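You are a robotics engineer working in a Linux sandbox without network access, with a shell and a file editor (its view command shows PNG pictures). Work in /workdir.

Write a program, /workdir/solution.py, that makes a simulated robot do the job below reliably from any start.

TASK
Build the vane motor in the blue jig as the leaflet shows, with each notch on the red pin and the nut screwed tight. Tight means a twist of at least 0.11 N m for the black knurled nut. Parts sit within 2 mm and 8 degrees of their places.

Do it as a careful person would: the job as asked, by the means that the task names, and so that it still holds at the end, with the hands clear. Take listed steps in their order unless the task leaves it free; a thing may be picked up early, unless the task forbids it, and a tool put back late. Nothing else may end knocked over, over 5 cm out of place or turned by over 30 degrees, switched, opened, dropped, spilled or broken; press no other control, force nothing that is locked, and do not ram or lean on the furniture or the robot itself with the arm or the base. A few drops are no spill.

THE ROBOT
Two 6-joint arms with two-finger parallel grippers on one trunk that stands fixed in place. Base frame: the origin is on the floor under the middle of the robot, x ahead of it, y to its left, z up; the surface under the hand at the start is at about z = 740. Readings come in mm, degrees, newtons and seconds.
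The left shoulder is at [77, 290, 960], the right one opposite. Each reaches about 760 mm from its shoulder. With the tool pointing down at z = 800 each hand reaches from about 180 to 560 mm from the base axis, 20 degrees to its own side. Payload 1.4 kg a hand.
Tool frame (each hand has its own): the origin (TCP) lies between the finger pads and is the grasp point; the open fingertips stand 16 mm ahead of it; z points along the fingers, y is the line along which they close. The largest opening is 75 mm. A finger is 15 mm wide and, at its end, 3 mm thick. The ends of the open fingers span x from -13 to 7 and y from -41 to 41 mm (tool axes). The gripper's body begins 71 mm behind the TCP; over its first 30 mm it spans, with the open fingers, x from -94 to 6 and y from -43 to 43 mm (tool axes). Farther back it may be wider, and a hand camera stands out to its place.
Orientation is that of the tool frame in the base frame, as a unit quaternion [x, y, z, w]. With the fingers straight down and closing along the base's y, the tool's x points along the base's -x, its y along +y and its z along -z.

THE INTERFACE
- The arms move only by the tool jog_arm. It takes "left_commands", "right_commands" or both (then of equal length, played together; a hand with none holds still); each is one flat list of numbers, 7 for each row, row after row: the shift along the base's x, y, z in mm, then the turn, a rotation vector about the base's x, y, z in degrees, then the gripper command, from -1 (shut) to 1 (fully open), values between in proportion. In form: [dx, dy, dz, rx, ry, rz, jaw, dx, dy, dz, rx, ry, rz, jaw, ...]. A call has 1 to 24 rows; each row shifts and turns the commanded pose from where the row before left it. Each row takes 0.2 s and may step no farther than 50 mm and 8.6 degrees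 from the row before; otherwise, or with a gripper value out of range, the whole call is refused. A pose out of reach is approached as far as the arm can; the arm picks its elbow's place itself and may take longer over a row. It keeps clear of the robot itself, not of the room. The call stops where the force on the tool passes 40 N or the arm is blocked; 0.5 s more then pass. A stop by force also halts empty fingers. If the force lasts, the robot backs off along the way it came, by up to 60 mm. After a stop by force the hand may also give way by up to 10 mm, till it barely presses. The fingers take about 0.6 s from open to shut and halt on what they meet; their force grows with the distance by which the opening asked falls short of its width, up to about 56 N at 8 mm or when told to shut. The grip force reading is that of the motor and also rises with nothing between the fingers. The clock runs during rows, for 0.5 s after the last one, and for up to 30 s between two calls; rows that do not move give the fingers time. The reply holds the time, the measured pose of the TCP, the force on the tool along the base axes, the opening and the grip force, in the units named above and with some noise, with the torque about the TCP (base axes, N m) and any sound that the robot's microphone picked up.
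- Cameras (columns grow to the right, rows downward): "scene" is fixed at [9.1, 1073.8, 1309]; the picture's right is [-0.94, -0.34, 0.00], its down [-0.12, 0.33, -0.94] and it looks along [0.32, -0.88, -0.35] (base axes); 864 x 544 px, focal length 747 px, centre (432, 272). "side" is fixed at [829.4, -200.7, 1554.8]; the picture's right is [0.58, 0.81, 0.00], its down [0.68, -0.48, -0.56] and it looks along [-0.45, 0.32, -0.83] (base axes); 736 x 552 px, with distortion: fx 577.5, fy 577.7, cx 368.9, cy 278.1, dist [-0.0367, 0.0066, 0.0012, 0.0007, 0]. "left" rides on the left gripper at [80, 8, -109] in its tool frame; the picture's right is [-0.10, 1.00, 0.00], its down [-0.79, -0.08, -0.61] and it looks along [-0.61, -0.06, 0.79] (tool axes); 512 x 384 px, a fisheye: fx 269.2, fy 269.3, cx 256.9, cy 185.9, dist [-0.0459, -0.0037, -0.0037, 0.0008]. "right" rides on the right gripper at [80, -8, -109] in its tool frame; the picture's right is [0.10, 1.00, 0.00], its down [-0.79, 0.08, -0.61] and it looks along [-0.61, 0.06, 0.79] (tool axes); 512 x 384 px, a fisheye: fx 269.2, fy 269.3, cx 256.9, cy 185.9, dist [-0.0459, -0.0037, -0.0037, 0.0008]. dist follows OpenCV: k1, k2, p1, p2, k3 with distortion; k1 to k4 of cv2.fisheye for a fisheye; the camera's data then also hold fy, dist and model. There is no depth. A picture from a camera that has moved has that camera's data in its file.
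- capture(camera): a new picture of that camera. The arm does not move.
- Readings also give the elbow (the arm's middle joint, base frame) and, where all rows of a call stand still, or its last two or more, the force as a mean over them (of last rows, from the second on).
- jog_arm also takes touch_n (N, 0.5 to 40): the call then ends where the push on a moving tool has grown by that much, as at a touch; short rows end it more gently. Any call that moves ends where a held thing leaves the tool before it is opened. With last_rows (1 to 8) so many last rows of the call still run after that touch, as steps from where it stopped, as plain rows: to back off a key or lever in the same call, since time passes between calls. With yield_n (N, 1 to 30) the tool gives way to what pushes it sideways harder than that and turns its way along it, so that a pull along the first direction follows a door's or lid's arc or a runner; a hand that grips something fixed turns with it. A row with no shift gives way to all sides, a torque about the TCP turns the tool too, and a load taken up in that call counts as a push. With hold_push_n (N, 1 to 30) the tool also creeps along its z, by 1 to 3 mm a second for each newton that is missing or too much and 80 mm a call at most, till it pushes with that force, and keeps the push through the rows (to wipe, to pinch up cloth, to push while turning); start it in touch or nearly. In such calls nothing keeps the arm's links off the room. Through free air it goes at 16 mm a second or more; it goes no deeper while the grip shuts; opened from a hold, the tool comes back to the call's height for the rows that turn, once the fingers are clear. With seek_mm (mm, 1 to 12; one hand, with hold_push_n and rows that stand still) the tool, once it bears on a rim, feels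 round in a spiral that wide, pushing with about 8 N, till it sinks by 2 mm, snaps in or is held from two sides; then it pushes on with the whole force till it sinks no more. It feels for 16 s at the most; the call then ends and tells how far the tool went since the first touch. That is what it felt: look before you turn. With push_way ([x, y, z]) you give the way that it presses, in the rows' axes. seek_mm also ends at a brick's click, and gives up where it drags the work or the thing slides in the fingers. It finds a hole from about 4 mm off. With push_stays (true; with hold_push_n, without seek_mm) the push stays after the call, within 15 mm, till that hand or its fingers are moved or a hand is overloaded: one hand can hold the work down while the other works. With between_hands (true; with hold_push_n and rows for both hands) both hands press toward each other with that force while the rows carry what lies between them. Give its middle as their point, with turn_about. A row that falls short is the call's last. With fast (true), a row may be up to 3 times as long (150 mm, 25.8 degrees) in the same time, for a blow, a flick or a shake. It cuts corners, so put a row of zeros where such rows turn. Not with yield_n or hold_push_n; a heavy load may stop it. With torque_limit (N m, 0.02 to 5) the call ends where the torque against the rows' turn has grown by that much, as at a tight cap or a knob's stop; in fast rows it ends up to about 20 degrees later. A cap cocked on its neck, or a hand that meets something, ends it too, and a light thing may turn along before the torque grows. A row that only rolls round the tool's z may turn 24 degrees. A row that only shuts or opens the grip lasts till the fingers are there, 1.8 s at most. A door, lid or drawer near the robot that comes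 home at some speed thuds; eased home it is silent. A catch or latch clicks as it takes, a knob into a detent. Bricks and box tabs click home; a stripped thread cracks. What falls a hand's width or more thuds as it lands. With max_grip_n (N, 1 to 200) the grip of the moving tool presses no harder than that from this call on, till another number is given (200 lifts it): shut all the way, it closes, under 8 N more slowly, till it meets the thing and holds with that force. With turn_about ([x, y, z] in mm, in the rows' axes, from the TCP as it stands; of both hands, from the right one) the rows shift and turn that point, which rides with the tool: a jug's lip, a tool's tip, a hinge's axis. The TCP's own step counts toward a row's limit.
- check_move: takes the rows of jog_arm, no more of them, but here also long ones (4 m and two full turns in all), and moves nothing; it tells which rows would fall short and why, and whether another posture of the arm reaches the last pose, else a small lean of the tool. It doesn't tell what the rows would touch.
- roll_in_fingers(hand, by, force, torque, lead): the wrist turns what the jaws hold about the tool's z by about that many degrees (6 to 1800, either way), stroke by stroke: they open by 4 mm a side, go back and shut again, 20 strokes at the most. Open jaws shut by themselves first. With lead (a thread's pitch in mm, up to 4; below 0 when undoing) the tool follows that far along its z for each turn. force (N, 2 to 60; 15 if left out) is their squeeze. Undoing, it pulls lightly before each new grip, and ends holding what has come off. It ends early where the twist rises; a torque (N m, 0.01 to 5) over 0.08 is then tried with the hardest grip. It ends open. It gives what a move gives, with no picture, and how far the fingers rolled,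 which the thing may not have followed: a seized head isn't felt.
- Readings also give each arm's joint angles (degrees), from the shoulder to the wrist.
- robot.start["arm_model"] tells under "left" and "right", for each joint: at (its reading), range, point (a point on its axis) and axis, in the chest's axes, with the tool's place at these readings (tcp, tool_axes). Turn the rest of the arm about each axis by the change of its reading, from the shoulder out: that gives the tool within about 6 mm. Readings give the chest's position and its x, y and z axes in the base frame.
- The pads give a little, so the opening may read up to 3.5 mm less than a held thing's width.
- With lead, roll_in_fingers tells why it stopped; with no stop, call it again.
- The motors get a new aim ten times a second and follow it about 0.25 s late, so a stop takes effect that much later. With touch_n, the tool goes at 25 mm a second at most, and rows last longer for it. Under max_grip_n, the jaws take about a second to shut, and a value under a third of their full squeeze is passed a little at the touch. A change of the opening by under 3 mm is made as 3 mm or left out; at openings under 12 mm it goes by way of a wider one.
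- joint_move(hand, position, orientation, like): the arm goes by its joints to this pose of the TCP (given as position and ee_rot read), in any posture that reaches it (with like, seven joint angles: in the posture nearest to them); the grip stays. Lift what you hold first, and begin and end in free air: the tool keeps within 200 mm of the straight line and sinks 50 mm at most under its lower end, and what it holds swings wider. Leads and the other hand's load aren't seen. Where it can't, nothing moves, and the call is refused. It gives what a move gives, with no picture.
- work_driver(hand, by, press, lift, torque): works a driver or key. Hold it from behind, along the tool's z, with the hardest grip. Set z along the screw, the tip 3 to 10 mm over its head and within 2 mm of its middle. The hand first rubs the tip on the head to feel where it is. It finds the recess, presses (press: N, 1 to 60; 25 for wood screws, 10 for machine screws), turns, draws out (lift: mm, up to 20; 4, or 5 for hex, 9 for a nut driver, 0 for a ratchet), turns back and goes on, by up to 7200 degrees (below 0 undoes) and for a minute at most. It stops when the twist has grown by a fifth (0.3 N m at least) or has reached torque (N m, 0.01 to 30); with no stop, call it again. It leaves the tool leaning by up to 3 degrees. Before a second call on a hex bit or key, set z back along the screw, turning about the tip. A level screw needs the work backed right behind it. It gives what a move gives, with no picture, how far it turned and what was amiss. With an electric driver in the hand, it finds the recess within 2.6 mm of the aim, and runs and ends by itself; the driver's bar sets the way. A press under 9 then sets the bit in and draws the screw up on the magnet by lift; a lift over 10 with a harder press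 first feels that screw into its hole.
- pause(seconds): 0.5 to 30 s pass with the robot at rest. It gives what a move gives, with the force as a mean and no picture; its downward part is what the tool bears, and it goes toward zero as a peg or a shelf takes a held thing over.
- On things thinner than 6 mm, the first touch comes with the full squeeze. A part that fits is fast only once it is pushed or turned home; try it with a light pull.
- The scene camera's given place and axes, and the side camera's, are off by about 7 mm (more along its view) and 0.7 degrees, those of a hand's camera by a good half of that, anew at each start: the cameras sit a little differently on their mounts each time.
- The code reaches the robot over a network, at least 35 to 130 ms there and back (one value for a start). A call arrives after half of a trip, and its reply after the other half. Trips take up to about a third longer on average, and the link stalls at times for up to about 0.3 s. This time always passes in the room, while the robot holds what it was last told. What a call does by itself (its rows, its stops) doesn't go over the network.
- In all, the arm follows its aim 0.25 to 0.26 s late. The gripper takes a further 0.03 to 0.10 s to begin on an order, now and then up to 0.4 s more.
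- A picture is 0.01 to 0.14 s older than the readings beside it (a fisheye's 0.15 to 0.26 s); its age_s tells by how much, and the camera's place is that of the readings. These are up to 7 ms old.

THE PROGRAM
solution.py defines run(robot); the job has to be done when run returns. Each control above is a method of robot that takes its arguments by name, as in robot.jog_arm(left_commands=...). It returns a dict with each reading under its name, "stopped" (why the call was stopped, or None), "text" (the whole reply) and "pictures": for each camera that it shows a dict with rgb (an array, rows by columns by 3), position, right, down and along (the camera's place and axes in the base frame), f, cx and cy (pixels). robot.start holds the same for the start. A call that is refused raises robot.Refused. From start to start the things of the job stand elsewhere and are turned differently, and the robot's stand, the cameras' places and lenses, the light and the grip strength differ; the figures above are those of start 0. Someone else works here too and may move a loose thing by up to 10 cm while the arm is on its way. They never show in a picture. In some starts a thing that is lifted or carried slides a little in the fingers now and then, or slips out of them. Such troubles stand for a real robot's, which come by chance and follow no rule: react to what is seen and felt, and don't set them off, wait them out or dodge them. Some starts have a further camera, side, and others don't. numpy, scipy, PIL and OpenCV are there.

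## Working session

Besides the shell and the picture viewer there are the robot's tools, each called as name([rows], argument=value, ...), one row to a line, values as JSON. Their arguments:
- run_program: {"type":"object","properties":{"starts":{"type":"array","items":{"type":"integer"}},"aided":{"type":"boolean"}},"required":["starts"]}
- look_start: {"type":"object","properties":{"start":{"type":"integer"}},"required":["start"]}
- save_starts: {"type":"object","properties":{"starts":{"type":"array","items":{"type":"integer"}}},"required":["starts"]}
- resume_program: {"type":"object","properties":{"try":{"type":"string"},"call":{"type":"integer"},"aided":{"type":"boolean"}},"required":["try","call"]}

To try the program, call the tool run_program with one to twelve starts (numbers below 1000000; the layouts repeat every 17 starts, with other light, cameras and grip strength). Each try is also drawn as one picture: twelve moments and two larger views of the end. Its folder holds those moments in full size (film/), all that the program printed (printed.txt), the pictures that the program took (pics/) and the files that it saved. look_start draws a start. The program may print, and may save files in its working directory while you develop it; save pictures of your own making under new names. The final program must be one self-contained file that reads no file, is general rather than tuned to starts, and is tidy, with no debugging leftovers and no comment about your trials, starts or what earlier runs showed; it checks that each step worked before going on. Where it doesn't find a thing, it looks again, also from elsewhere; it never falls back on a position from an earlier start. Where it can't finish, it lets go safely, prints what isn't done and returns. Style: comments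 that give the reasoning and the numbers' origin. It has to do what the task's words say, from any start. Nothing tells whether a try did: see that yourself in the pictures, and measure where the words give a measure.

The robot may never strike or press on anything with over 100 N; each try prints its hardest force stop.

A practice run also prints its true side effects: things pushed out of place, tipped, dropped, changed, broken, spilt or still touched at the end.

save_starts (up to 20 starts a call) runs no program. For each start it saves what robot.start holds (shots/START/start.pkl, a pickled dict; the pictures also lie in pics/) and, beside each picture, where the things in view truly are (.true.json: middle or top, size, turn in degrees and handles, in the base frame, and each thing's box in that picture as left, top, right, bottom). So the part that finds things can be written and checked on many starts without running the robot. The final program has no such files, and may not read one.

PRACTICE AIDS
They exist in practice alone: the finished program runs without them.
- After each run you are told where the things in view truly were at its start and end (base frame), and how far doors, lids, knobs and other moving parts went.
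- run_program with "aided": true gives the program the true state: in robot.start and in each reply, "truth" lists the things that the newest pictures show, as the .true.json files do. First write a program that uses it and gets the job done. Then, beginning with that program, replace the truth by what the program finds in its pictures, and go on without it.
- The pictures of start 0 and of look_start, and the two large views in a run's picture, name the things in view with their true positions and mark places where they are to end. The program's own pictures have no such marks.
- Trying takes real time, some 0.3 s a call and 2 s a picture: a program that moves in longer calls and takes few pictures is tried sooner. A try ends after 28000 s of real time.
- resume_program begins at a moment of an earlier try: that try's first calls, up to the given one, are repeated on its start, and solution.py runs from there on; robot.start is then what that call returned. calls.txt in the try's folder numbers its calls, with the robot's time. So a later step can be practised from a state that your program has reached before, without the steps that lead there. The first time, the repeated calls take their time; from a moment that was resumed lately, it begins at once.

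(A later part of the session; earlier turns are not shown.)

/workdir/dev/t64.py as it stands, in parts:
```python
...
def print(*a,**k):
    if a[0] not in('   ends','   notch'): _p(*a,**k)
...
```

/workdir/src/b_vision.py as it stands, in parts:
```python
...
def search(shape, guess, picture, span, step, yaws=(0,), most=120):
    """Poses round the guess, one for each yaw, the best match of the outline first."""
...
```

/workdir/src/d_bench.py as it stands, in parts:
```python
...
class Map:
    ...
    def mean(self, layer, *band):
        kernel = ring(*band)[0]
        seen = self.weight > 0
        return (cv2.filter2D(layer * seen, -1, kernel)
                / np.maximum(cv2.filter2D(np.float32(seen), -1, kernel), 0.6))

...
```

```bash
cd /workdir && ls runs | tail -20 && ls runs/032_start206 && grep -n "spanner" -A200 runs/032_start206/trace.txt | cut -c1-220 | head -150; cat dev/wrap.py; cat dev/calls.py
```

```text
030_start175
030_start177
030_start178
030_start180
030_start182
030_start191
031_start182
032_start200
032_start201
032_start202
032_start203
032_start204
032_start205
032_start206
032_start207
032_start208
032_start209
032_start210
032_start211
033_start204
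calls.txt
ck_102.pkl
ck_126.pkl
ck_141.pkl
ck_150.pkl
ck_162.pkl
ck_170.pkl
ck_181.pkl
ck_189.pkl
ck_214.pkl
ck_221.pkl
ck_339.pkl
ck_346.pkl
ck_355.pkl
ck_373.pkl
ck_381.pkl
ck_391.pkl
ck_405.pkl
ck_416.pkl
ck_42.pkl
ck_438.pkl
ck_448.pkl
ck_458.pkl
ck_477.pkl
ck_52.pkl
ck_628.pkl
ck_640.pkl
ck_65.pkl
ck_82.pkl
ck_95.pkl
film
film.png
log.pkl
pics
printed.txt
solution.py
trace.txt
450:== spanner call 477 right (8, 1.6666666666666665) cost 0 sweep 200
451-   jig 431 0.86 [ 1.2  1.6  1.1  0.3 -0.   0.3] tilt 0.35
452-   jig 428 0.94 [-0.5 -0.4 -0.4 -0.   0.1  0. ] tilt 0.34
453-  nut 91 0.64 7.3 hand [-0.6 -0.4  8.7 -0.2  0.2 -0. ] [(827.0, -161.0)]
454-   stroke 200 [  0.5   0.3   7.4   0.2   0.1 160.3] [6.1, 3.0, 0.4] 0.07 25.6 35.9 None
455-   jig 426 0.89 [ 0.7 -1.6  0.5  0.1 -0.1 -0.3] tilt 0.45
456-  nut 91 0.68 6.8 hand [ 3.3  2.2  6.   0.7 -0.6  0.3] [(826.0, 0.0)]
457-   stroke 200 [  1.6  -0.5   6.6  -0.   -0.2 160.4] [5.1, 3.5, -1.4] 0.11 25.4 36.2 None
458-   jig 431 0.89 [ 0.9 -0.4  0.6  0.  -0.2 -0. ] tilt 0.54
459-  nut 92 0.72 6.0 hand [ 0.8  2.7  7.2  0.3 -0.1  0.1] [(825.0, 161.0)]
460-   stroke 200 [  3.7  -1.2   6.3  -0.7   0.4 160.6] [-5.3, -1.9, -3.9] 0.09 25.3 36.0 None
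461-   jig 433 0.87 [-0.2  0.1  0.1 -0.1  0.2  0.2] tilt 0.35
462-  nut 93 0.66 5.4 hand [-2.   1.7  8.3 -0.5  0.3 -0.5] [(825.0, -38.0)]
463-   stroke 200 [  4.1  -2.3   9.1  -0.6   0.5 160.8] [3.6, 3.0, -0.2] 0.08 25.6 36.3 None
464-   jig 430 0.91 [-0.3 -0.  -0.2  0.   0.   0. ] tilt 0.36
465-  nut 90 0.64 4.7 hand [-0.6  1.3  5.8  0.1 -0.1 -0.4] [(824.0, 124.0)]
466-   stroke 200 [  3.1  -2.    4.5  -0.6   0.3 160.8] [5.1, 4.4, 0.5] 0.06 25.3 36.0 None
467-   jig 434 0.89 [-0.3  0.1  0.1  0.1 -0.1 -0.1] tilt 0.45
468-  nut 90 0.64 3.8 hand [-1.3  0.5  5.4 -0.1  0.1 -0.2] [(823.0, -74.0)]
469-   stroke 200 [  2.5  -1.3   4.7  -0.3  -0.1 160.5] [2.1, 2.3, 0.3] 0.06 25.4 36.3 None
470-   drift 0.4 48
471-   jig 433 0.88 [ 0.4  0.2  0.2 -0.2  0.  -0. ] tilt 0.29
472-  nut 93 0.66 3.2 hand [ 0.4  1.4  4.9 -0.1  0.   0. ] [(823.0, 88.0)]
473-   stroke 200 [  2.3  -1.    2.9  -0.1   0.  160.2] [3.2, 3.1, 0.5] 0.07 25.6 36.4 None
474-   jig 432 0.92 [-0.2 -0.2 -0.2  0.1  0.2 -0. ] tilt 0.39
475-  nut 91 0.62 2.6 hand [-0.7 -0.3  4.2 -0.3  0.2  0.1] [(822.0, -111.0)]
476-   stroke 200 [  2.1  -1.2   0.6  -0.1  -0.  160.3] [7.7, 4.1, -0.2] 0.08 25.3 36.3 None
477-   jig 432 0.9 [-0.   0.  -0.2 -0.  -0.1  0.1] tilt 0.34
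478-  nut 92 0.66 1.9 hand [-0.4  1.3  3.7 -0.2  0.2 -0.4] [(821.0, 50.0)]
479-   stroke 200 [  2.9  -1.1   0.1  -0.5  -0.1 160.3] [-2.2, -0.4, -3.4] 0.06 25.8 36.4 None
480-   jig 438 0.89 [ 0.2 -0.5  0.   0.1 -0.2 -0.2] tilt 0.49
481-  nut 92 0.62 1.1 hand [-0.1 -0.1  3.3 -0.1 -0.   0.3] [(821.0, -149.0)]
482-   stroke 30 [  0.2  -1.3   0.6  -0.4   0.2 -29.7] [-1.0, -0.4, 1.7] 0.12 25.4 36.2 None
483-   jig 431 0.9 [-0.   0.  -0.1 -0.1  0.2  0. ] tilt 0.36
484-  nut 94 0.68 1.2 hand [ 1.  -0.4  3.7 -0.2  0.2  0.1] [(820.0, -178.0)]
485-   stroke 200 [  2.2  -0.8  -0.1  -0.1  -0.2 160.6] [2.4, 2.4, -1.8] 0.07 25.3 35.4 None
486-   jig 431 0.91 [-0.3  0.6  0.  -0.1 -0.1  0.2] tilt 0.3
487-  nut 93 0.62 0.3 hand [ 2.2  3.7  2.6  0.3 -0.3 -0.2] [(820.0, -16.0)]
488-   stroke 30 [ -0.5  -0.7   4.5  -0.2   0.2 -30.2] [4.7, 2.7, 3.5] 0.09 25.3 36.1 None
489-   drift 0.4 48
490-   jig 433 0.92 [ 0.2 -0.3  0.3  0.  -0.1 -0.1] tilt 0.37
491-  nut 94 0.63 0.1 hand [ 0.  -0.3  4.3 -0.1  0.1  0. ] [(820.0, -47.0)]
492-   stroke 200 [   0.9    0.5    3.4    0.     0.5 -111.8] [2.5, 1.5, 0.2] -0.07 25.3 36.3 stopped in row 17 (right hand): the torque grew by the amount asked; the commanded pose is
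493-   jig 432 0.91 [ 0.1  0.4 -0.1 -0.1  0.1  0.1] tilt 0.29
494-  nut 91 0.69 -0.3 hand [-2.3  0.2  7.7 -0.3  0.4 -0.3] [(819.0, -159.0)]
495-!! adrift 620 [ 3.6  2.9 11.5  0.6 -0.9  0.3] [  32.   59.   43.   79.   82. -114.]
496-Trying again, because the fingers shut without the nut.
497-!! the fingers shut without the nut
498-   jig 431 0.86 [-0.6  0.2 -0.5  0.  -0.2 -0.1] tilt 0.39
499-   drift 0.5 48
500-   jig 429 0.88 [ 0.   1.8  0.9  0.1 -0.   0.1] tilt 0.48
501-  nut 93 0.68 -0.3 hand [-1.4  0.2  2.2 -0.2  0.2 -0. ] [(819.0, -159.0)]
502-Trying again, because the fingers shut without the nut.
503-!! the fingers shut without the nut
504-   drift 0.3 46
505-   jig 428 0.9 [-0.5  0.2 -1.  -0.1  0.3  0.1] tilt 0.34
506-   jig 433 0.87 [-0.3 -0.3 -0.   0.1 -0.1 -0.1] tilt 0.48
507-  nut 91 0.58 -0.3 hand [-0.6 -0.   0.1  0.3 -0.3  0.1] [(819.0, -159.0)]
508-   stroke 30 [ -2.1   1.4   5.    0.2   0.3 -26.5] [1.0, 0.4, -0.6] 0.09 25.1 34.4 stopped in row 8 (right hand): the torque grew by the amount asked; the commanded pose is 
509-   jig 431 0.87 [ 1.5 -2.3  0.6 -0.1 -0.1 -0.2] tilt 0.45
510-  nut 93 0.71 -0.3 hand [ 3.2  1.   0.3  0.4 -0.7  0.1] [(819.0, -165.0)]
511-!! adrift 658 [ 4.5  3.5 11.5  0.8 -0.9  0. ] [  31.   59.   43.   78.   82. -114.]
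512-   stroke 30 [ 0.1 -1.3  3.5  0.  -0.  -0.3] [1.0, -0.5, 1.3] 0.04 25.4 36.4 stopped in row 4 (right hand): the torque grew by the amount asked; the commanded pose is 
513-   jig 431 0.9 [ 0.5 -0.   0.1  0.1  0.2 -0.1] tilt 0.43
514-  nut 93 0.63 -0.1 hand [-0.3 -0.5  0.9 -0.3  0.5  0.2] [(819.0, -165.0)]


# ======== practice wrapper ========
import pickle as _pk, traceback as _tb, time as _time, io as _io
np.set_printoptions(suppress=True,linewidth=200)
class _Log:
    def __init__(s,robot): s.r=robot; s.start=robot.start; s.Refused=robot.Refused; s.log=[]; s.notes=[]; s.base=0; s.start0=robot.start
    def __getattr__(s,name):
        f=getattr(s.r,name)
        def g(**k):
            r=f(**k); s.log.append((name,k,r)); return r
        return g
def _named(): return {k:v for k,v in globals().items() if isinstance(v,Shape) or (isinstance(v,type) and v.__module__==Shape.__module__)}
class _P(_pk.Pickler):
    def persistent_id(s,o):
        if o is LOG: return 'LOG'
        if isinstance(o,(Shape,type)): return next((k for k,v in _named().items() if v is o),None)
    def reducer_override(s,o):
        import copyreg
        if type(o) in _named().values() and not isinstance(o,Shape): return (copyreg._reconstructor,(type(o),object,None),o.__dict__)
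        return NotImplemented
class _U(_pk.Unpickler):
    def persistent_load(s,k): return globals()[k]
def checkpoint(job):
    with open('ck_%d.pkl'%(LOG.base+len(LOG.log)),'wb') as f: _P(f).dump((job,LOG.start0))
def resumed(robot):
    import base64,zlib
    job,LOG.start0=_U(_io.BytesIO(zlib.decompress(base64.b64decode(RESUME[1])))).load(); LOG.base=RESUME[0]
    return job
_run=run
def run(robot):
    global LOG
    LOG=_Log(robot); t=_time.process_time()
    LOG.start0={k:({c:{a:b for a,b in p.items() if a!='rgb'} for c,p in v.items()} if k=='pictures' else v) for k,v in robot.start.items()}
    try: _run(LOG)
    except BaseException: _tb.print_exc()
    print('calls',len(LOG.log),'cpu %.0f'%(_time.process_time()-t))
    _pk.dump((LOG.start0,LOG.log,LOG.notes),open('log.pkl','wb'))
"""calls.py RUN first last: readings per call"""
import pickle,sys,numpy as np
st,log,notes=pickle.load(open(f'/workdir/runs/{sys.argv[1]}/log.pkl','rb'))
for i in range(int(sys.argv[2]),int(sys.argv[3])+1):
    if i>len(log): break
    n,k,r=log[i-1]
    if n=='capture': print(i,'capture',k['camera']); continue
    h=k.get('hand') or ('right' if 'right_commands' in k else 'left')
    print(i,n[:5],h[0],len(k.get(h+'_commands',[]))//7,r[h+'_position'],r[h+'_joint angles'],r[h+'_ft_force'],r[h+'_grip_width'],(r['stopped'] or '')[:40])
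```

```bash
cd /workdir && cat > dev/t70.py <<'EOF'
import pickle,sys,numpy as np
np.set_printoptions(suppress=True,linewidth=200,precision=2)
st,log,notes=pickle.load(open(f'/workdir/runs/{sys.argv[1]}/log.pkl','rb'))
a=int(sys.argv[2])
for n in notes:
    if n[0]=='follow' and n[1]>=a:
        _,c,step,miss,bias,trail,free,load=n
        r=log[c-1][2]; h='right' if 'right_commands' in log[c-1][1] else 'left'
        print(c,h[0],int(free),'step',np.degrees(step).round(1),'miss',np.degrees(miss).round(1),'bias',np.degrees(bias).round(1),'trail',np.degrees(trail).round(1))
EOF
python3 dev/t70.py 032_start206 470 | cut -c1-200
```

```text
472 r 1 step [-0.3  0.8 -1.7  1.  -0.  -1.4] miss [-0.1  0.4 -0.4  0.5 -0.  -0.2] bias [ 0.  -0.2 -0.3  0.1 -0.  -0. ] trail [0.3 0.8 0.7 0.5 0.4 0.5]
476 r 1 step [  1.   -3.1   5.8  -6.4   0.  -12.2] miss [-0.   0.1 -0.2  0.3 -0.  -0.1] bias [ 0.  -0.2 -0.4  0.1 -0.  -0. ] trail [0.3 0.8 0.6 0.4 0.4 0.5]
478 r 1 step [-0.  -0.1  1.3 -1.2  0.  -0. ] miss [ 0.1  0.7  0.5 -0.2 -0.2 -0.2] bias [ 0.  -0.2 -0.3  0.1 -0.  -0. ] trail [0.3 0.8 0.7 0.5 0.4 0.5]
482 r 1 step [-0.   1.   2.  -2.1 -0.4 -0.7] miss [ 0.   0.3 -0.4  0.4 -0.   0. ] bias [ 0.  -0.1 -0.4  0.2 -0.  -0. ] trail [0.3 0.8 0.6 0.4 0.4 0.5]
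488 r 0 step [-0.1 -0.8  1.4  0.7  0.3 10. ] miss [-0.   0.5 -0.5  0.2 -0.   0.2] bias [ 0.  -0.1 -0.4  0.2 -0.  -0. ] trail [0.3 0.8 0.6 0.4 0.4 0.5]
491 r 1 step [ -0.1  -0.6   1.2   0.7   0.4 -10.2] miss [ 0.1  0.3 -0.6 -0.5 -0.1  0.2] bias [ 0.  -0.1 -0.5  0.1 -0.  -0. ] trail [0.3 0.8 0.5 0.3 0.4 0.5]
495 r 1 step [-0.1 -0.1 -2.3  1.5 -0.1  0.2] miss [-0.   0.2 -0.5  0.3  0.   0.2] bias [ 0.  -0.1 -0.6  0.1 -0.  -0. ] trail [0.3 0.8 0.6 0.4 0.4 0.5]
496 r 1 step [-0.   0.2  1.7 -1.9  0.   0.2] miss [-0.1  0.1 -1.   1.  -0.  -0. ] bias [ 0.  -0.1 -0.7  0.2 -0.  -0. ] trail [0.3 0.8 0.5 0.2 0.4 0.5]
497 r 1 step [-0.1  0.1 -3.3  3.3 -0.  -0. ] miss [-0.   0.1 -0.3  0.6 -0.   0.1] bias [ 0.  -0.1 -0.8  0.4 -0.  -0. ] trail [0.3 0.8 0.6 0.4 0.4 0.5]
498 r 1 step [-0.   0.2  1.9 -1.7 -0.   0.1] miss [-0.1  0.1 -0.1  0.2 -0.  -0. ] bias [ 0.  -0.1 -0.8  0.4 -0.  -0. ] trail [0.3 0.8 0.6 0.3 0.4 0.5]
501 r 0 step [-0.1 -0.7  1.3  0.7  0.3  9.5] miss [-0.2  0.1  0.1 -0.3 -0.   0.2] bias [ 0.  -0.1 -0.8  0.4 -0.  -0. ] trail [0.3 0.8 0.6 0.3 0.4 0.5]
504 r 1 step [ -0.1  -0.6   1.2   0.8   0.4 -10.2] miss [ 0.2  0.8 -1.1  0.3 -0.2  0.2] bias [ 0.  -0.1 -0.9  0.5 -0.   0. ] trail [0.3 0.8 0.4 0.4 0.4 0.4]
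508 r 1 step [ 0.1  0.4 -2.9  2.1 -0.1  0.2] miss [-0.1  0.4 -0.3  0.1  0.1 -0. ] bias [ 0.  -0.1 -0.9  0.5 -0.   0. ] trail [0.3 0.8 0.5 0.4 0.4 0.4]
509 r 1 step [-0.1  0.5  1.9 -2.1  0.1 -0. ] miss [ 0.1  0.4 -0.8  0.6 -0.1  0. ] bias [ 0.  -0.1 -1.   0.6 -0.   0. ] trail [0.3 0.8 0.4 0.3 0.4 0.4]
512 r 0 step [-0.1 -0.7  1.3  0.7  0.3  9.5] miss [-0.2  0.7 -0.9  0.2  0.5  0.4] bias [ 0.  -0.1 -1.   0.6 -0.   0. ] trail [0.3 0.8 0.4 0.3 0.4 0.4]
515 r 1 step [ -0.1  -0.6   1.2   0.8   0.4 -10.2] miss [ 0.3  0.4 -0.1  0.   0.1 -0.1] bias [ 0.  -0.1 -1.1  0.6 -0.   0. ] trail [0.3 0.8 0.4 0.3 0.4 0.4]
519 r 1 step [ 0.3  0.9 -3.2  3.   0.1 -0.2] miss [ 0.1  0.3  0.3 -0.3  0.2  0.3] bias [ 0.  -0.1 -1.   0.5 -0.   0. ] trail [0.3 0.8 0.3 0.2 0.4 0.4]
520 r 1 step [ 0.1  0.3  2.5 -2.5  0.2  0.3] miss [ 0.   0.2  0.3 -0.1 -0.1 -0.3] bias [ 0.  -0.1 -0.9  0.5 -0.   0. ] trail [0.3 0.8 0.4 0.3 0.4 0.4]
521 r 1 step [ 0.   0.2 -1.9  2.1 -0.1 -0.3] miss [ 0.1  0.3 -1.   0.7  0.1  0.2] bias [ 0.  -0.1 -1.   0.6 -0.   0. ] trail [0.3 0.8 0.5 0.4 0.4 0.4]
522 r 1 step [ 0.1  0.3  1.2 -1.5  0.1  0.2] miss [-0.   0.2  0.1 -0.1 -0.1  0.1] bias [ 0.  -0.1 -1.   0.6 -0.   0. ] trail [0.3 0.8 0.5 0.4 0.4 0.4]
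525 r 0 step [-0.1 -0.7  1.3  0.6  0.3  9.5] miss [-0.3  0.7 -0.1 -0.5  0.5  0.5] bias [ 0.  -0.1 -1.   0.6 -0.   0. ] trail [0.3 0.8 0.5 0.4 0.4 0.4]
528 r 1 step [ -0.1  -0.6   1.2   0.7   0.4 -10.2] miss [ 0.1 -0.1  0.3 -0.4  0.  -0.3] bias [ 0.  -0.1 -1.   0.5 -0.  -0. ] trail [0.3 0.8 0.6 0.3 0.4 0.5]
534 r 0 step [-0.1 -0.7  1.4  0.7  0.3 10. ] miss [-0.2  0.2 -0.1 -0.1  0.4  0.5] bias [ 0.  -0.1 -1.   0.5 -0.  -0. ] trail [0.3 0.8 0.6 0.3 0.4 0.5]
537 r 1 step [ -0.1  -0.6   1.2   0.8   0.4 -10.2] miss [ 0.2  0.3 -0.2  0.2  0.1 -0.1] bias [ 0.  -0.1 -1.   0.6 -0.  -0.1] trail [0.3 0.8 0.5 0.4 0.4 0.5]
543 r 0 step [-0.1 -0.7  1.4  0.7  0.3 10. ] miss [-0.3  0.1  0.4 -0.6  0.1  0.2] bias [ 0.  -0.1 -1.   0.6 -0.  -0.1] trail [0.3 0.8 0.5 0.4 0.4 0.5]
546 r 1 step [ -0.1  -0.6   1.2   0.8   0.4 -10.2] miss [ 0.1  0.3 -0.1 -0.2 -0.1  0.1] bias [ 0.  -0.1 -1.   0.5 -0.  -0. ] trail [0.3 0.8 0.5 0.3 0.4 0.5]
552 r 0 step [-0.1 -0.7  1.3  0.7  0.3  9.5] miss [-0.2  0.4 -0.4 -0.   0.1 -0. ] bias [ 0.  -0.1 -1.   0.5 -0.  -0. ] trail [0.3 0.8 0.5 0.3 0.4 0.5]
555 r 1 step [ -0.1  -0.6   1.2   0.8   0.4 -10.2] miss [ 0.1  0.3 -0.1  0.1  0.2  0.2] bias [ 0.  -0.1 -1.   0.6 -0.  -0. ] trail [0.3 0.8 0.5 0.3 0.4 0.5]
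561 r 0 step [-0.1 -0.7  1.3  0.7  0.3  9.5] miss [-0.2  0.2 -0.5  0.2  0.1  0. ] bias [ 0.  -0.1 -1.   0.6 -0.  -0. ] trail [0.3 0.8 0.5 0.3 0.4 0.5]
564 r 1 step [ -0.1  -0.6   1.2   0.8   0.4 -10.2] miss [ 0.1  0.9 -1.2  0.8 -0.  -0.2] bias [ 0.  -0.1 -1.2  0.7 -0.  -0. ] trail [0.3 0.8 0.4 0.5 0.4 0.5]
570 r 0 step [-0.1 -0.7  1.4  0.7  0.3 10. ] miss [-0.2  0.  -0.1 -0.2  0.2  0.1] bias [ 0.  -0.1 -1.2  0.7 -0.  -0. ] trail [0.3 0.8 0.4 0.5 0.4 0.5]
573 r 1 step [ -0.1  -0.6   1.2   0.8   0.4 -10.2] miss [ 0.1  0.6 -0.7  0.3  0.1  0.2] bias [ 0.  -0.1 -1.3  0.7 -0.   0. ] trail [0.3 0.8 0.3 0.5 0.4 0.4]
579 r 0 step [-0.   0.5 -1.  -0.6  0.1  7.7] miss [-0.1  0.6 -1.1  0.9  0.   0.2] bias [ 0.  -0.1 -1.3  0.7 -0.   0. ] trail [0.3 0.8 0.3 0.5 0.4 0.4]
581 r 1 step [ -0.1  -0.6   1.1   0.8   0.4 -10.1] miss [-0.1  0.3  0.1 -0.3  0.1  0.1] bias [ 0.  -0.1 -1.3  0.7 -0.   0. ] trail [0.3 0.8 0.3 0.5 0.4 0.4]
585 r 1 step [-0.1  0.7 -3.   2.6  0.   0. ] miss [-0.1  0.7 -1.8  1.3  0.2 -0.1] bias [ 0.  -0.1 -1.4  0.8 -0.   0. ] trail [0.3 0.8 0.4 0.6 0.4 0.4]
586 r 1 step [-0.1  0.8  0.3 -0.9  0.2 -0.1] miss [-0.1  0.7 -1.   1.1  0.   0. ] bias [ 0.  -0.1 -1.4  0.9 -0.   0. ] trail [0.3 0.8 0.4 0.5 0.4 0.4]
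589 r 0 step [-0.1 -0.7  1.3  0.7  0.3  9.5] miss [-0.3  0.2 -0.2 -0.1 -0.1  0.3] bias [ 0.  -0.1 -1.4  0.9 -0.   0. ] trail [0.3 0.8 0.4 0.5 0.4 0.4]
592 r 1 step [ -0.1  -0.6   1.2   0.8   0.4 -10.2] miss [ 0.   0.9 -1.2 -0.1 -0.1 -0.1] bias [ 0.  -0.1 -1.5  0.9 -0.   0. ] trail [0.3 0.8 0.3 0.4 0.4 0.4]
596 r 1 step [ 0.1  0.7 -3.1  1.9  0.  -0.1] miss [-0.1  0.6 -0.3  0.1  0.1 -0.1] bias [ 0.  -0.1 -1.5  0.9 -0.   0. ] trail [0.3 0.8 0.4 0.5 0.4 0.4]
597 r 1 step [-0.1  0.7  1.8 -2.   0.1 -0.1] miss [ 0.   0.6 -0.4  0.7 -0.1 -0.1] bias [ 0.  -0.1 -1.6  1.  -0.   0. ] trail [0.3 0.8 0.3 0.4 0.4 0.4]
598 r 1 step [ 0.   0.5 -2.4  2.9 -0.1 -0.1] miss [-0.1  0.5 -0.7  0.3  0.   0. ] bias [ 0.  -0.1 -1.7  1.1 -0.   0. ] trail [0.3 0.8 0.4 0.4 0.4 0.4]
599 r 1 step [-0.1  0.6  1.4 -1.8  0.   0. ] miss [ 0.   0.5 -0.2  0.4  0.  -0.1] bias [ 0.  -0.1 -1.8  1.2 -0.   0. ] trail [0.3 0.8 0.4 0.4 0.4 0.4]
600 r 1 step [ 0.   0.4 -2.3  2.5  0.  -0.1] miss [-0.1  0.5 -0.5  0.4  0.   0. ] bias [ 0.  -0.1 -1.9  1.2 -0.   0. ] trail [0.3 0.8 0.5 0.4 0.4 0.4]
601 r 1 step [-0.1  0.6  1.5 -1.8  0.   0. ] miss [ 0.1  0.5 -0.2  0.3  0.   0. ] bias [ 0.  -0.1 -1.9  1.3 -0.   0. ] trail [0.3 0.8 0.4 0.4 0.4 0.4]
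604 r 0 step [-0.   0.7 -1.3 -0.8  0.1 10.1] miss [-0.   0.2  0.8 -0.7 -0.1 -0.2] bias [ 0.  -0.1 -1.9  1.3 -0.   0. ] trail [0.3 0.8 0.4 0.4 0.4 0.4]
606 r 1 step [-0.1 -0.5  0.9  0.6  0.3 -7.7] miss [ 0.   0.5  0.  -0.3  0.  -0. ] bias [ 0.  -0.1 -1.9  1.3 -0.   0. ] trail [0.3 0.8 0.4 0.3 0.4 0.4]
610 r 1 step [-0.   0.2 -1.6  1.6  0.   0. ] miss [-0.1  0.2 -1.2  0.8  0.1 -0. ] bias [ 0.  -0.1 -2.   1.4 -0.   0. ] trail [0.3 0.8 0.6 0.4 0.4 0.4]
611 r 1 step [-0.1  0.3  0.8 -1.3  0.1 -0. ] miss [ 0.   0.3 -0.2  0.3  0.1  0. ] bias [ 0.  -0.1 -2.1  1.4 -0.   0. ] trail [0.3 0.8 0.5 0.4 0.4 0.4]
613 r 0 step [-0.1 -0.7  1.3  0.7  0.3  9.5] miss [-2.6 -4.   8.5  2.4  7.8 85.6] bias [ 0.  -0.1 -2.1  1.4 -0.   0. ] trail [0.3 0.8 0.5 0.4 0.4 0.4]
616 r 1 step [-0.1 -0.6  1.1  0.7  0.4 -9.5] miss [ 0.1 -0.   1.7 -1.3 -0.1 -0.2] bias [ 0.  -0.1 -2.   1.3 -0.  -0. ] trail [0.3 0.8 0.6 0.3 0.4 0.5]
622 r 1 step [ 0.   0.1  4.6 -3.8 -0.   0.2] miss [-0.  -0.1  1.3 -1.  -0.  -0.1] bias [ 0.  -0.1 -1.8  1.2 -0.  -0. ] trail [0.3 0.8 0.7 0.4 0.4 0.5]
623 r 1 step [-0.  -0.2 -0.7  1.2 -0.  -0.1] miss [ 0.   0.   2.1 -1.4 -0.   0. ] bias [ 0.  -0.1 -1.8  1.1 -0.  -0. ] trail [0.3 0.8 0.7 0.3 0.4 0.5]
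624 r 1 step [ 0.   0.1  4.1 -3.5 -0.   0. ] miss [-0.  -0.   1.1 -0.7  0.1 -0. ] bias [ 0.  -0.1 -1.7  1.  -0.  -0. ] trail [0.3 0.8 0.9 0.4 0.4 0.5]
625 r 1 step [-0.  -0.1 -1.   1.5  0.1 -0. ] miss [ 0.1  0.1  1.3 -0.7 -0.   0.1] bias [ 0.  -0.1 -1.7  0.8 -0.  -0. ] trail [0.3 0.8 0.9 0.3 0.4 0.5]
626 r 1 step [ 0.1  0.3  3.3 -2.9 -0.   0.1] miss [-0.1  0.1  0.8 -0.7  0.   0. ] bias [ 0.  -0.1 -1.6  0.7 -0.  -0. ] trail [0.3 0.8 1.  0.4 0.4 0.5]
628 r 0 step [ 0.   0.8 -4.9  4.1  0.   0. ] miss [ 0.   0.5  1.1 -0.1  0.   0.1] bias [ 0.  -0.1 -1.6  0.7 -0.  -0. ] trail [0.3 0.8 1.  0.4 0.4 0.5]
629 r 1 step [-0.   0.2  2.8 -2.1  0.   0. ] miss [ 0.1 -0.2  0.4 -0.3  0.  -0. ] bias [ 0.  -0.1 -1.5  0.7 -0.  -0. ] trail [0.3 0.8 1.1 0.4 0.4 0.5]
633 r 1 step [ 0.2 -0.6  3.5 -3.2  0.1  0.1] miss [-0.   0.   0.7 -0.3  0.   0.1] bias [ 0.  -0.1 -1.4  0.6 -0.  -0. ] trail [0.3 0.8 1.2 0.5 0.4 0.5]
640 r 0 step [ 0.   0.6 -4.6  4.   0.   0. ] miss [ 0.1  0.4  1.6 -0.4  0.   0. ] bias [ 0.  -0.1 -1.4  0.6 -0.  -0. ] trail [0.3 0.8 1.2 0.5 0.4 0.5]
641 r 1 step [ 0.1  0.2  2.6 -2.   0.   0.1] miss [ 0.1 -0.1  0.5 -0.2  0.   0.1] bias [ 0.  -0.1 -1.3  0.6 -0.  -0. ] trail [0.3 0.8 1.2 0.6 0.4 0.5]
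645 r 1 step [ 0.1  0.6  1.8 -1.9 -0.   0. ] miss [ 0.  -0.3  0.7 -0.6 -0.   0. ] bias [ 0.  -0.1 -1.2  0.4 -0.  -0. ] trail [0.3 0.8 1.2 0.7 0.4 0.5]
651 r 0 step [-0.   0.5 -1.  -0.6  0.1  7.6] miss [ 0.1 -0.   1.3 -1.9 -0.3  3.6] bias [ 0.  -0.1 -1.2  0.4 -0.  -0. ] trail [0.3 0.8 1.2 0.7 0.4 0.5]
654 r 1 step [-0.1 -0.5  1.   0.7  0.4 -9. ] miss [ 0.1 -0.2  0.6 -1.2  0.   0.1] bias [ 0.  -0.1 -1.2  0.4 -0.  -0. ] trail [0.3 0.8 1.2 0.7 0.4 0.5]
660 r 1 step [-0.  -0.2  5.  -3.8  0.3  0. ] miss [-0.  -0.  -0.4  0.4  0.1  0. ] bias [ 0.  -0.1 -1.3  0.5 -0.  -0. ] trail [0.3 0.8 1.1 0.6 0.4 0.5]
662 r 0 step [-0.   0.5 -1.  -0.6  0.1  7.6] miss [ 0.   1.6 -2.1 -3.6 -0.5 30. ] bias [ 0.  -0.1 -1.3  0.5 -0.  -0. ] trail [0.3 0.8 1.1 0.6 0.4 0.5]
665 r 1 step [-0.2 -0.9  2.5 -1.2  0.1 -0.4] miss [ 0.1  0.2 -0.3  0.4  0.   0.1] bias [ 0.  -0.1 -1.3  0.6 -0.  -0. ] trail [0.3 0.8 1.1 0.5 0.4 0.5]
670 r 1 step [-4.8 -8.   9.1 -1.3  0.9 13.2] miss [-0.2  0.5  0.7 -0.4 -0.3  0. ] bias [-0.  -0.  -1.2  0.5 -0.1 -0. ] trail [0.3 0.7 1.2 0.6 0.4 0.5]
```

```bash
cd /workdir && python3 - <<'EOF'
import pickle,numpy as np
st,log,notes=pickle.load(open('runs/032_start206/log.pkl','rb'))
for i in (486,487,488,489,490,491,613,614,615):
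    n,k,r=log[i-1]
    print(i,n,{a:(len(b)//7 if 'commands' in a else b) for a,b in k.items()})
    print(r.get('text','')[:700])
    print()
EOF
```

```text
486 jog_arm {'right_commands': 3, 'max_grip_n': 40}
clock: 745.7
left_position: [260.9, 332.3, 948.0]
left_ee_rot: [0.002, 1.0, 0.013, 0.008]
left_ft_force: [-0.6, -0.7, -0.9]
left_mean force: [0.52, -0.12, 0.09]
left_ft_torque: [-0.01, 0.01, 0.01]
left_grip_width: 75.0
left_finger_force: 0.1
left_joint angles: [-6.5, -6.0, 0.0, 117.4, 67.6, 91.4, -6.7]
left_elbow: [52.8, 298.9, 1223.0]
right_position: [501.6, -46.4, 844.8]
right_ee_rot: [0.952, -0.299, -0.063, -0.037]
right_ft_force: [5.6, 2.4, 0.4]
right_mean force: [5.77, 3.58, 0.72]
right_ft_torque: [-0.03, 0.09, 0.03]
right_grip_width: 25.6
right_finger_force: 36.0
right_joint angles: [31.7, 58.8, 0.0, 46.5, 76.2, 81.7, -113.6]
right_elbow: [269.0, -171.2, 1097.0]
right joints allow a tu

487 jog_arm {'right_commands': 24, 'torque_limit': 0.16}
clock: 751.6
left_position: [260.9, 332.3, 948.0]
left_ee_rot: [0.002, 1.0, 0.013, 0.008]
left_ft_force: [0.7, 0.4, -0.3]
left_ft_torque: [0.05, 0.03, 0.04]
left_grip_width: 75.0
left_finger_force: 0.0
left_joint angles: [-6.5, -6.0, 0.0, 117.4, 67.6, 91.4, -6.7]
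left_elbow: [52.8, 298.9, 1223.0]
right_position: [499.6, -47.5, 844.6]
right_ee_rot: [0.261, 0.963, -0.006, 0.068]
right_ft_force: [9.9, 5.5, 0.2]
right_ft_torque: [0.02, -0.06, 0.06]
right_grip_width: 25.6
right_finger_force: 36.1
right_joint angles: [27.6, 63.1, 0.0, 38.4, 73.1, 95.7, 57.6]
right_elbow: [286.1, -182.1, 1079.1]
right joints allow a turn about the tool's z of: [60.0, -20.0]
chest position: [-0.0, 0.1, 960.0]
chest 

488 jog_arm {'right_commands': 7, 'torque_limit': 0.16}
clock: 753.5
left_position: [260.9, 332.3, 948.0]
left_ee_rot: [0.002, 1.0, 0.013, 0.008]
left_ft_force: [0.6, -0.1, 0.5]
left_mean force: [0.33, -0.05, 0.03]
left_ft_torque: [0.05, 0.01, 0.06]
left_grip_width: 75.0
left_finger_force: 0.0
left_joint angles: [-6.5, -6.0, 0.0, 117.4, 67.6, 91.4, -6.7]
left_elbow: [52.8, 298.9, 1223.0]
right_position: [499.3, -46.5, 844.2]
right_ee_rot: [0.459, 0.886, -0.018, 0.062]
right_ft_force: [6.1, 3.0, 0.4]
right_mean force: [7.31, 3.98, 0.7]
right_ft_torque: [0.02, 0.02, 0.07]
right_grip_width: 25.6
right_finger_force: 35.9
right_joint angles: [27.4, 60.8, 0.0, 42.9, 73.9, 97.0, 82.0]
right_elbow: [282.0, -184.9, 1088.9]
right joints allow a turn about 

489 jog_arm {'right_commands': 3}
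clock: 754.9
left_position: [260.9, 332.3, 948.0]
left_ee_rot: [0.002, 1.0, 0.013, 0.008]
left_ft_force: [0.9, -0.2, 0.0]
left_mean force: [0.67, 0.28, 0.03]
left_ft_torque: [0.03, 0.02, 0.0]
left_grip_width: 75.0
left_finger_force: 0.0
left_joint angles: [-6.5, -6.0, 0.0, 117.4, 67.6, 91.4, -6.7]
left_elbow: [52.8, 298.9, 1223.0]
right_position: [500.4, -45.3, 848.2]
right_ee_rot: [0.458, 0.886, -0.015, 0.063]
right_ft_force: [4.9, 3.1, 1.8]
right_mean force: [0.77, 0.24, 0.02]
right_ft_torque: [0.0, 0.04, -0.03]
right_grip_width: 49.6
right_finger_force: 0.0
right_joint angles: [27.4, 60.8, 0.0, 42.1, 74.3, 96.9, 81.9]
right_elbow: [282.0, -184.9, 1088.9]
right joints allow a turn about th

490 jog_arm {'right_commands': 24}
clock: 760.3
left_position: [260.9, 332.3, 948.0]
left_ee_rot: [0.002, 1.0, 0.013, 0.008]
left_ft_force: [1.0, -0.5, -0.7]
left_ft_torque: [-0.02, 0.0, 0.0]
left_grip_width: 75.0
left_finger_force: 0.1
left_joint angles: [-6.5, -6.0, 0.0, 117.4, 67.6, 91.4, -6.8]
left_elbow: [51.8, 299.1, 1223.0]
right_position: [500.9, -47.6, 842.5]
right_ee_rot: [0.865, -0.495, -0.063, -0.045]
right_ft_force: [3.6, 1.9, 0.3]
right_ft_torque: [0.01, -0.06, -0.05]
right_grip_width: 49.6
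right_finger_force: 0.1
right_joint angles: [31.8, 61.3, 0.0, 42.3, 75.3, 81.1, -88.5]
right_elbow: [273.8, -166.9, 1087.1]
right joints allow a turn about the tool's z of: [20.0, -20.0]
chest position: [-0.0, 0.1, 960.0]
che

491 jog_arm {'right_commands': 7}
clock: 762.2
left_position: [260.9, 332.3, 948.0]
left_ee_rot: [0.002, 1.0, 0.013, 0.008]
left_ft_force: [0.5, 0.3, -0.5]
left_mean force: [0.73, -0.2, 0.14]
left_ft_torque: [0.01, 0.0, 0.05]
left_grip_width: 75.0
left_finger_force: 0.0
left_joint angles: [-6.5, -6.0, 0.0, 117.4, 67.6, 91.4, -6.8]
left_elbow: [51.8, 299.1, 1223.0]
right_position: [498.4, -49.0, 842.8]
right_ee_rot: [0.951, -0.299, -0.069, -0.031]
right_ft_force: [-0.9, -0.6, -1.8]
right_mean force: [-2.08, -1.11, -1.12]
right_ft_torque: [0.0, -0.01, -0.01]
right_grip_width: 49.6
right_finger_force: 0.0
right_joint angles: [31.6, 58.9, 0.0, 46.7, 76.9, 81.8, -113.8]
right_elbow: [270.0, -171.2, 1096.0]
right joints allow a tu

613 jog_arm {'right_commands': 24, 'torque_limit': 0.16}
clock: 1025.8
left_position: [261.2, 332.3, 948.3]
left_ee_rot: [0.002, 1.0, 0.012, 0.01]
left_ft_force: [-0.3, -0.3, -0.3]
left_ft_torque: [0.06, 0.03, 0.02]
left_grip_width: 75.0
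left_finger_force: 0.1
left_joint angles: [-6.6, -6.1, 0.0, 117.4, 67.5, 91.3, -6.9]
left_elbow: [52.1, 298.9, 1222.0]
right_position: [500.0, -49.3, 840.7]
right_ee_rot: [-0.284, 0.955, 0.025, 0.077]
right_ft_force: [2.5, 1.5, 0.2]
right_ft_torque: [-0.04, -0.01, -0.07]
right_grip_width: 25.3
right_finger_force: 36.3
right_joint angles: [29.7, 64.9, 0.0, 36.0, 69.9, 89.2, -3.3]
right_elbow: [285.0, -170.9, 1072.0]
right joints allow a turn about the tool's z of: [120.0, -110.0]
chest position: [-0.0, 0.1, 960.0]


614 jog_arm {'right_commands': 3}
clock: 1027.2
left_position: [261.1, 332.3, 948.3]
left_ee_rot: [0.002, 1.0, 0.012, 0.01]
left_ft_force: [0.2, -0.2, 0.9]
left_mean force: [0.38, -0.25, 0.39]
left_ft_torque: [0.04, -0.03, 0.03]
left_grip_width: 75.0
left_finger_force: 0.0
left_joint angles: [-6.6, -6.1, 0.0, 117.4, 67.5, 91.3, -6.9]
left_elbow: [52.1, 298.9, 1222.0]
right_position: [500.5, -48.8, 847.8]
right_ee_rot: [-0.283, 0.955, 0.026, 0.08]
right_ft_force: [-4.5, -1.5, -0.9]
right_mean force: [-4.5, -2.53, -1.11]
right_ft_torque: [-0.03, 0.03, -0.02]
right_grip_width: 50.2
right_finger_force: 0.1
right_joint angles: [29.7, 64.6, 0.0, 34.8, 70.9, 89.2, -3.3]
right_elbow: [284.0, -172.0, 1073.1]
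right joints allow a turn

615 joint_move {'hand': 'right', 'position': [500.5, -48.8, 847.8], 'orientation': [-0.283, 0.955, 0.026, 0.08], 'like': [29.7, 64.6, 0.0, 34.8, 70.9, 89.2, -3.3]}
clock: 1028.0
left_position: [261.1, 332.3, 948.3]
left_ee_rot: [0.002, 1.0, 0.012, 0.01]
left_ft_force: [0.8, -0.2, 0.3]
left_ft_torque: [0.02, 0.03, 0.0]
left_grip_width: 75.0
left_finger_force: 0.1
left_joint angles: [-6.6, -6.1, 0.0, 117.4, 67.5, 91.3, -6.9]
left_elbow: [52.1, 298.9, 1222.0]
right_position: [500.6, -48.3, 847.6]
right_ee_rot: [-0.284, 0.955, 0.026, 0.081]
right_ft_force: [-0.6, 0.3, -0.1]
right_ft_torque: [0.0, 0.03, 0.05]
right_grip_width: 50.2
right_finger_force: 0.1
right_joint angles: [29.8, 64.6, 0.0, 34.8, 70.8, 89.2, -3.2]
right_elbow: [284.0, -172.0, 1073.1]
chest position: [-0.0, 0.1, 960.0]
chest axes: [[1.0, 0.0, 0.0], [0.0, 1.0, 0.0], [0.0, 0.0, 1.0]]
```

```bash
cd /workdir && cat > dev/t71.py <<'EOF'
import pickle,sys,glob,re,numpy as np
np.set_printoptions(suppress=True,linewidth=200,precision=2)
for d in sorted(glob.glob('/workdir/runs/03[02]_*')):
    t=open(d+'/trace.txt').read()
    m=re.search(r'== spanner call (\d+) (\w+)',t)
    if not m: continue
    a=int(m.group(1)); h=m.group(2)
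    st,log,notes=pickle.load(open(d+'/log.pkl','rb'))
    fs=[n for n in notes if n[0]=='follow' and h+'_commands' in log[n[1]-1][1]]
    pre=[n for n in fs if n[1]<a]; post=[n for n in fs if n[1]>=a]
    mx=np.degrees(np.abs([n[4] for n in pre]).max(0)) if pre else None
    stop=next((i for i in range(a,len(log)) if log[i][0]=='joint_move'),len(log))
    p=[n for n in post if n[1]<stop]
    el=np.mean([log[n[1]-1][2][h+'_joint angles'][3] for n in p])
    print(d[-12:],h[0],'elbow',round(el),'premax',mx.round(1),'start',np.degrees(p[0][4]).round(1)[1:4],'before stop',np.degrees(p[-1][4]).round(1)[1:4],'end',np.degrees(post[-1][4]).round(1)[1:4], t.count('adrift'))
EOF
python3 dev/t71.py
```

```text
030_start169 l elbow 110 premax [0.1 0.5 0.5 0.5 0.1 0.2] start [-0.1  0.  -0.1] before stop [-0.  -0.   0.2] end [-0.1  0.1  0.2] 0
030_start170 l elbow 62 premax [0.1 0.2 0.2 0.3 0.1 0.1] start [ 0.1 -0.3  0.5] before stop [ 0.2 -0.5  0.5] end [ 0.2 -0.1 -0. ] 0
030_start175 l elbow 99 premax [0.  0.2 0.4 0.2 0.1 0.1] start [ 0.1 -0.3  0.1] before stop [ 0.2 -0.5  0.2] end [ 0.2 -0.4  0.2] 0
030_start177 l elbow 78 premax [0.  0.3 0.7 0.6 0.1 0.1] start [ 0.1 -0.6  0.3] before stop [-0.  -0.6  0.2] end [ 0.1 -0.6  0.3] 0
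030_start178 l elbow 88 premax [0.3 0.3 0.3 0.3 0.1 0.1] start [-0.3  0.1  0. ] before stop [-0.2 -0.2  0.3] end [-0.1 -0.2  0.3] 0
030_start180 l elbow 48 premax [0.1 0.3 0.8 0.7 0.1 0.1] start [ 0.2 -0.8  0.5] before stop [-0.   0.3 -0.1] end [ 0.   0.1 -0.1] 1
030_start191 l elbow 114 premax [0.1 0.3 0.3 0.2 0.  0.2] start [-0.2 -0.3  0.3] before stop [-0.1 -0.3  0.3] end [-0.1 -0.1  0.1] 0
032_start201 l elbow 63 premax [0.2 0.2 0.5 0.4 0.1 0.2] start [ 0.1 -0.4  0.3] before stop [ 0.1 -0.4 -0.3] end [ 0.2 -0.4 -0.1] 0
032_start202 l elbow 78 premax [0.1 0.3 0.3 0.3 0.  0.1] start [-0.1 -0.  -0.1] before stop [-0.3  0.2 -0.2] end [-0.2 -0.1  0.1] 0
032_start203 l elbow 110 premax [0.1 0.3 0.6 0.5 0.2 0.1] start [-0.1 -0.3  0.5] before stop [-0.1 -0.   0.1] end [-0.1 -0.   0. ] 0
032_start205 l elbow 56 premax [0.1 0.5 0.8 0.6 0.1 0.2] start [-0.4  0.6 -0.3] before stop [-0.5  0.7 -0.9] end [-0.4  0.4 -0.5] 1
032_start206 r elbow 46 premax [0.  0.2 0.6 0.4 0.1 0.1] start [-0.2 -0.3  0.1] before stop [-0.1 -2.1  1.4] end [-0.  -1.2  0.5] 2
032_start207 l elbow 55 premax [0.1 0.4 0.8 0.4 0.  0.1] start [ 0.3 -0.8  0.3] before stop [ 0.3 -0.3  0.1] end [ 0.4 -0.3  0.1] 0
032_start208 l elbow 113 premax [0.1 0.2 0.5 0.3 0.1 0.1] start [ 0.2 -0.5  0.3] before stop [-0.  -0.4  0.4] end [ 0.  -0.3  0.1] 0
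032_start209 l elbow 98 premax [0.1 0.3 0.4 0.6 0.  0.1] start [-0.   0.1 -0.4] before stop [ 0.2  0.1 -0.3] end [ 0.2  0.  -0.2] 0
032_start210 l elbow 52 premax [0.1 0.3 0.5 0.3 0.1 0.2] start [-0.3  0.  -0.1] before stop [-0.2 -0.7  0.4] end [-0.1 -0.6  0.3] 0
032_start211 l elbow 77 premax [0.1 0.2 0.5 0.2 0.1 0.1] start [ 0.2 -0.4  0.1] before stop [ 0.2 -0.3  0.1] end [ 0.1 -0.2  0.1] 0
```

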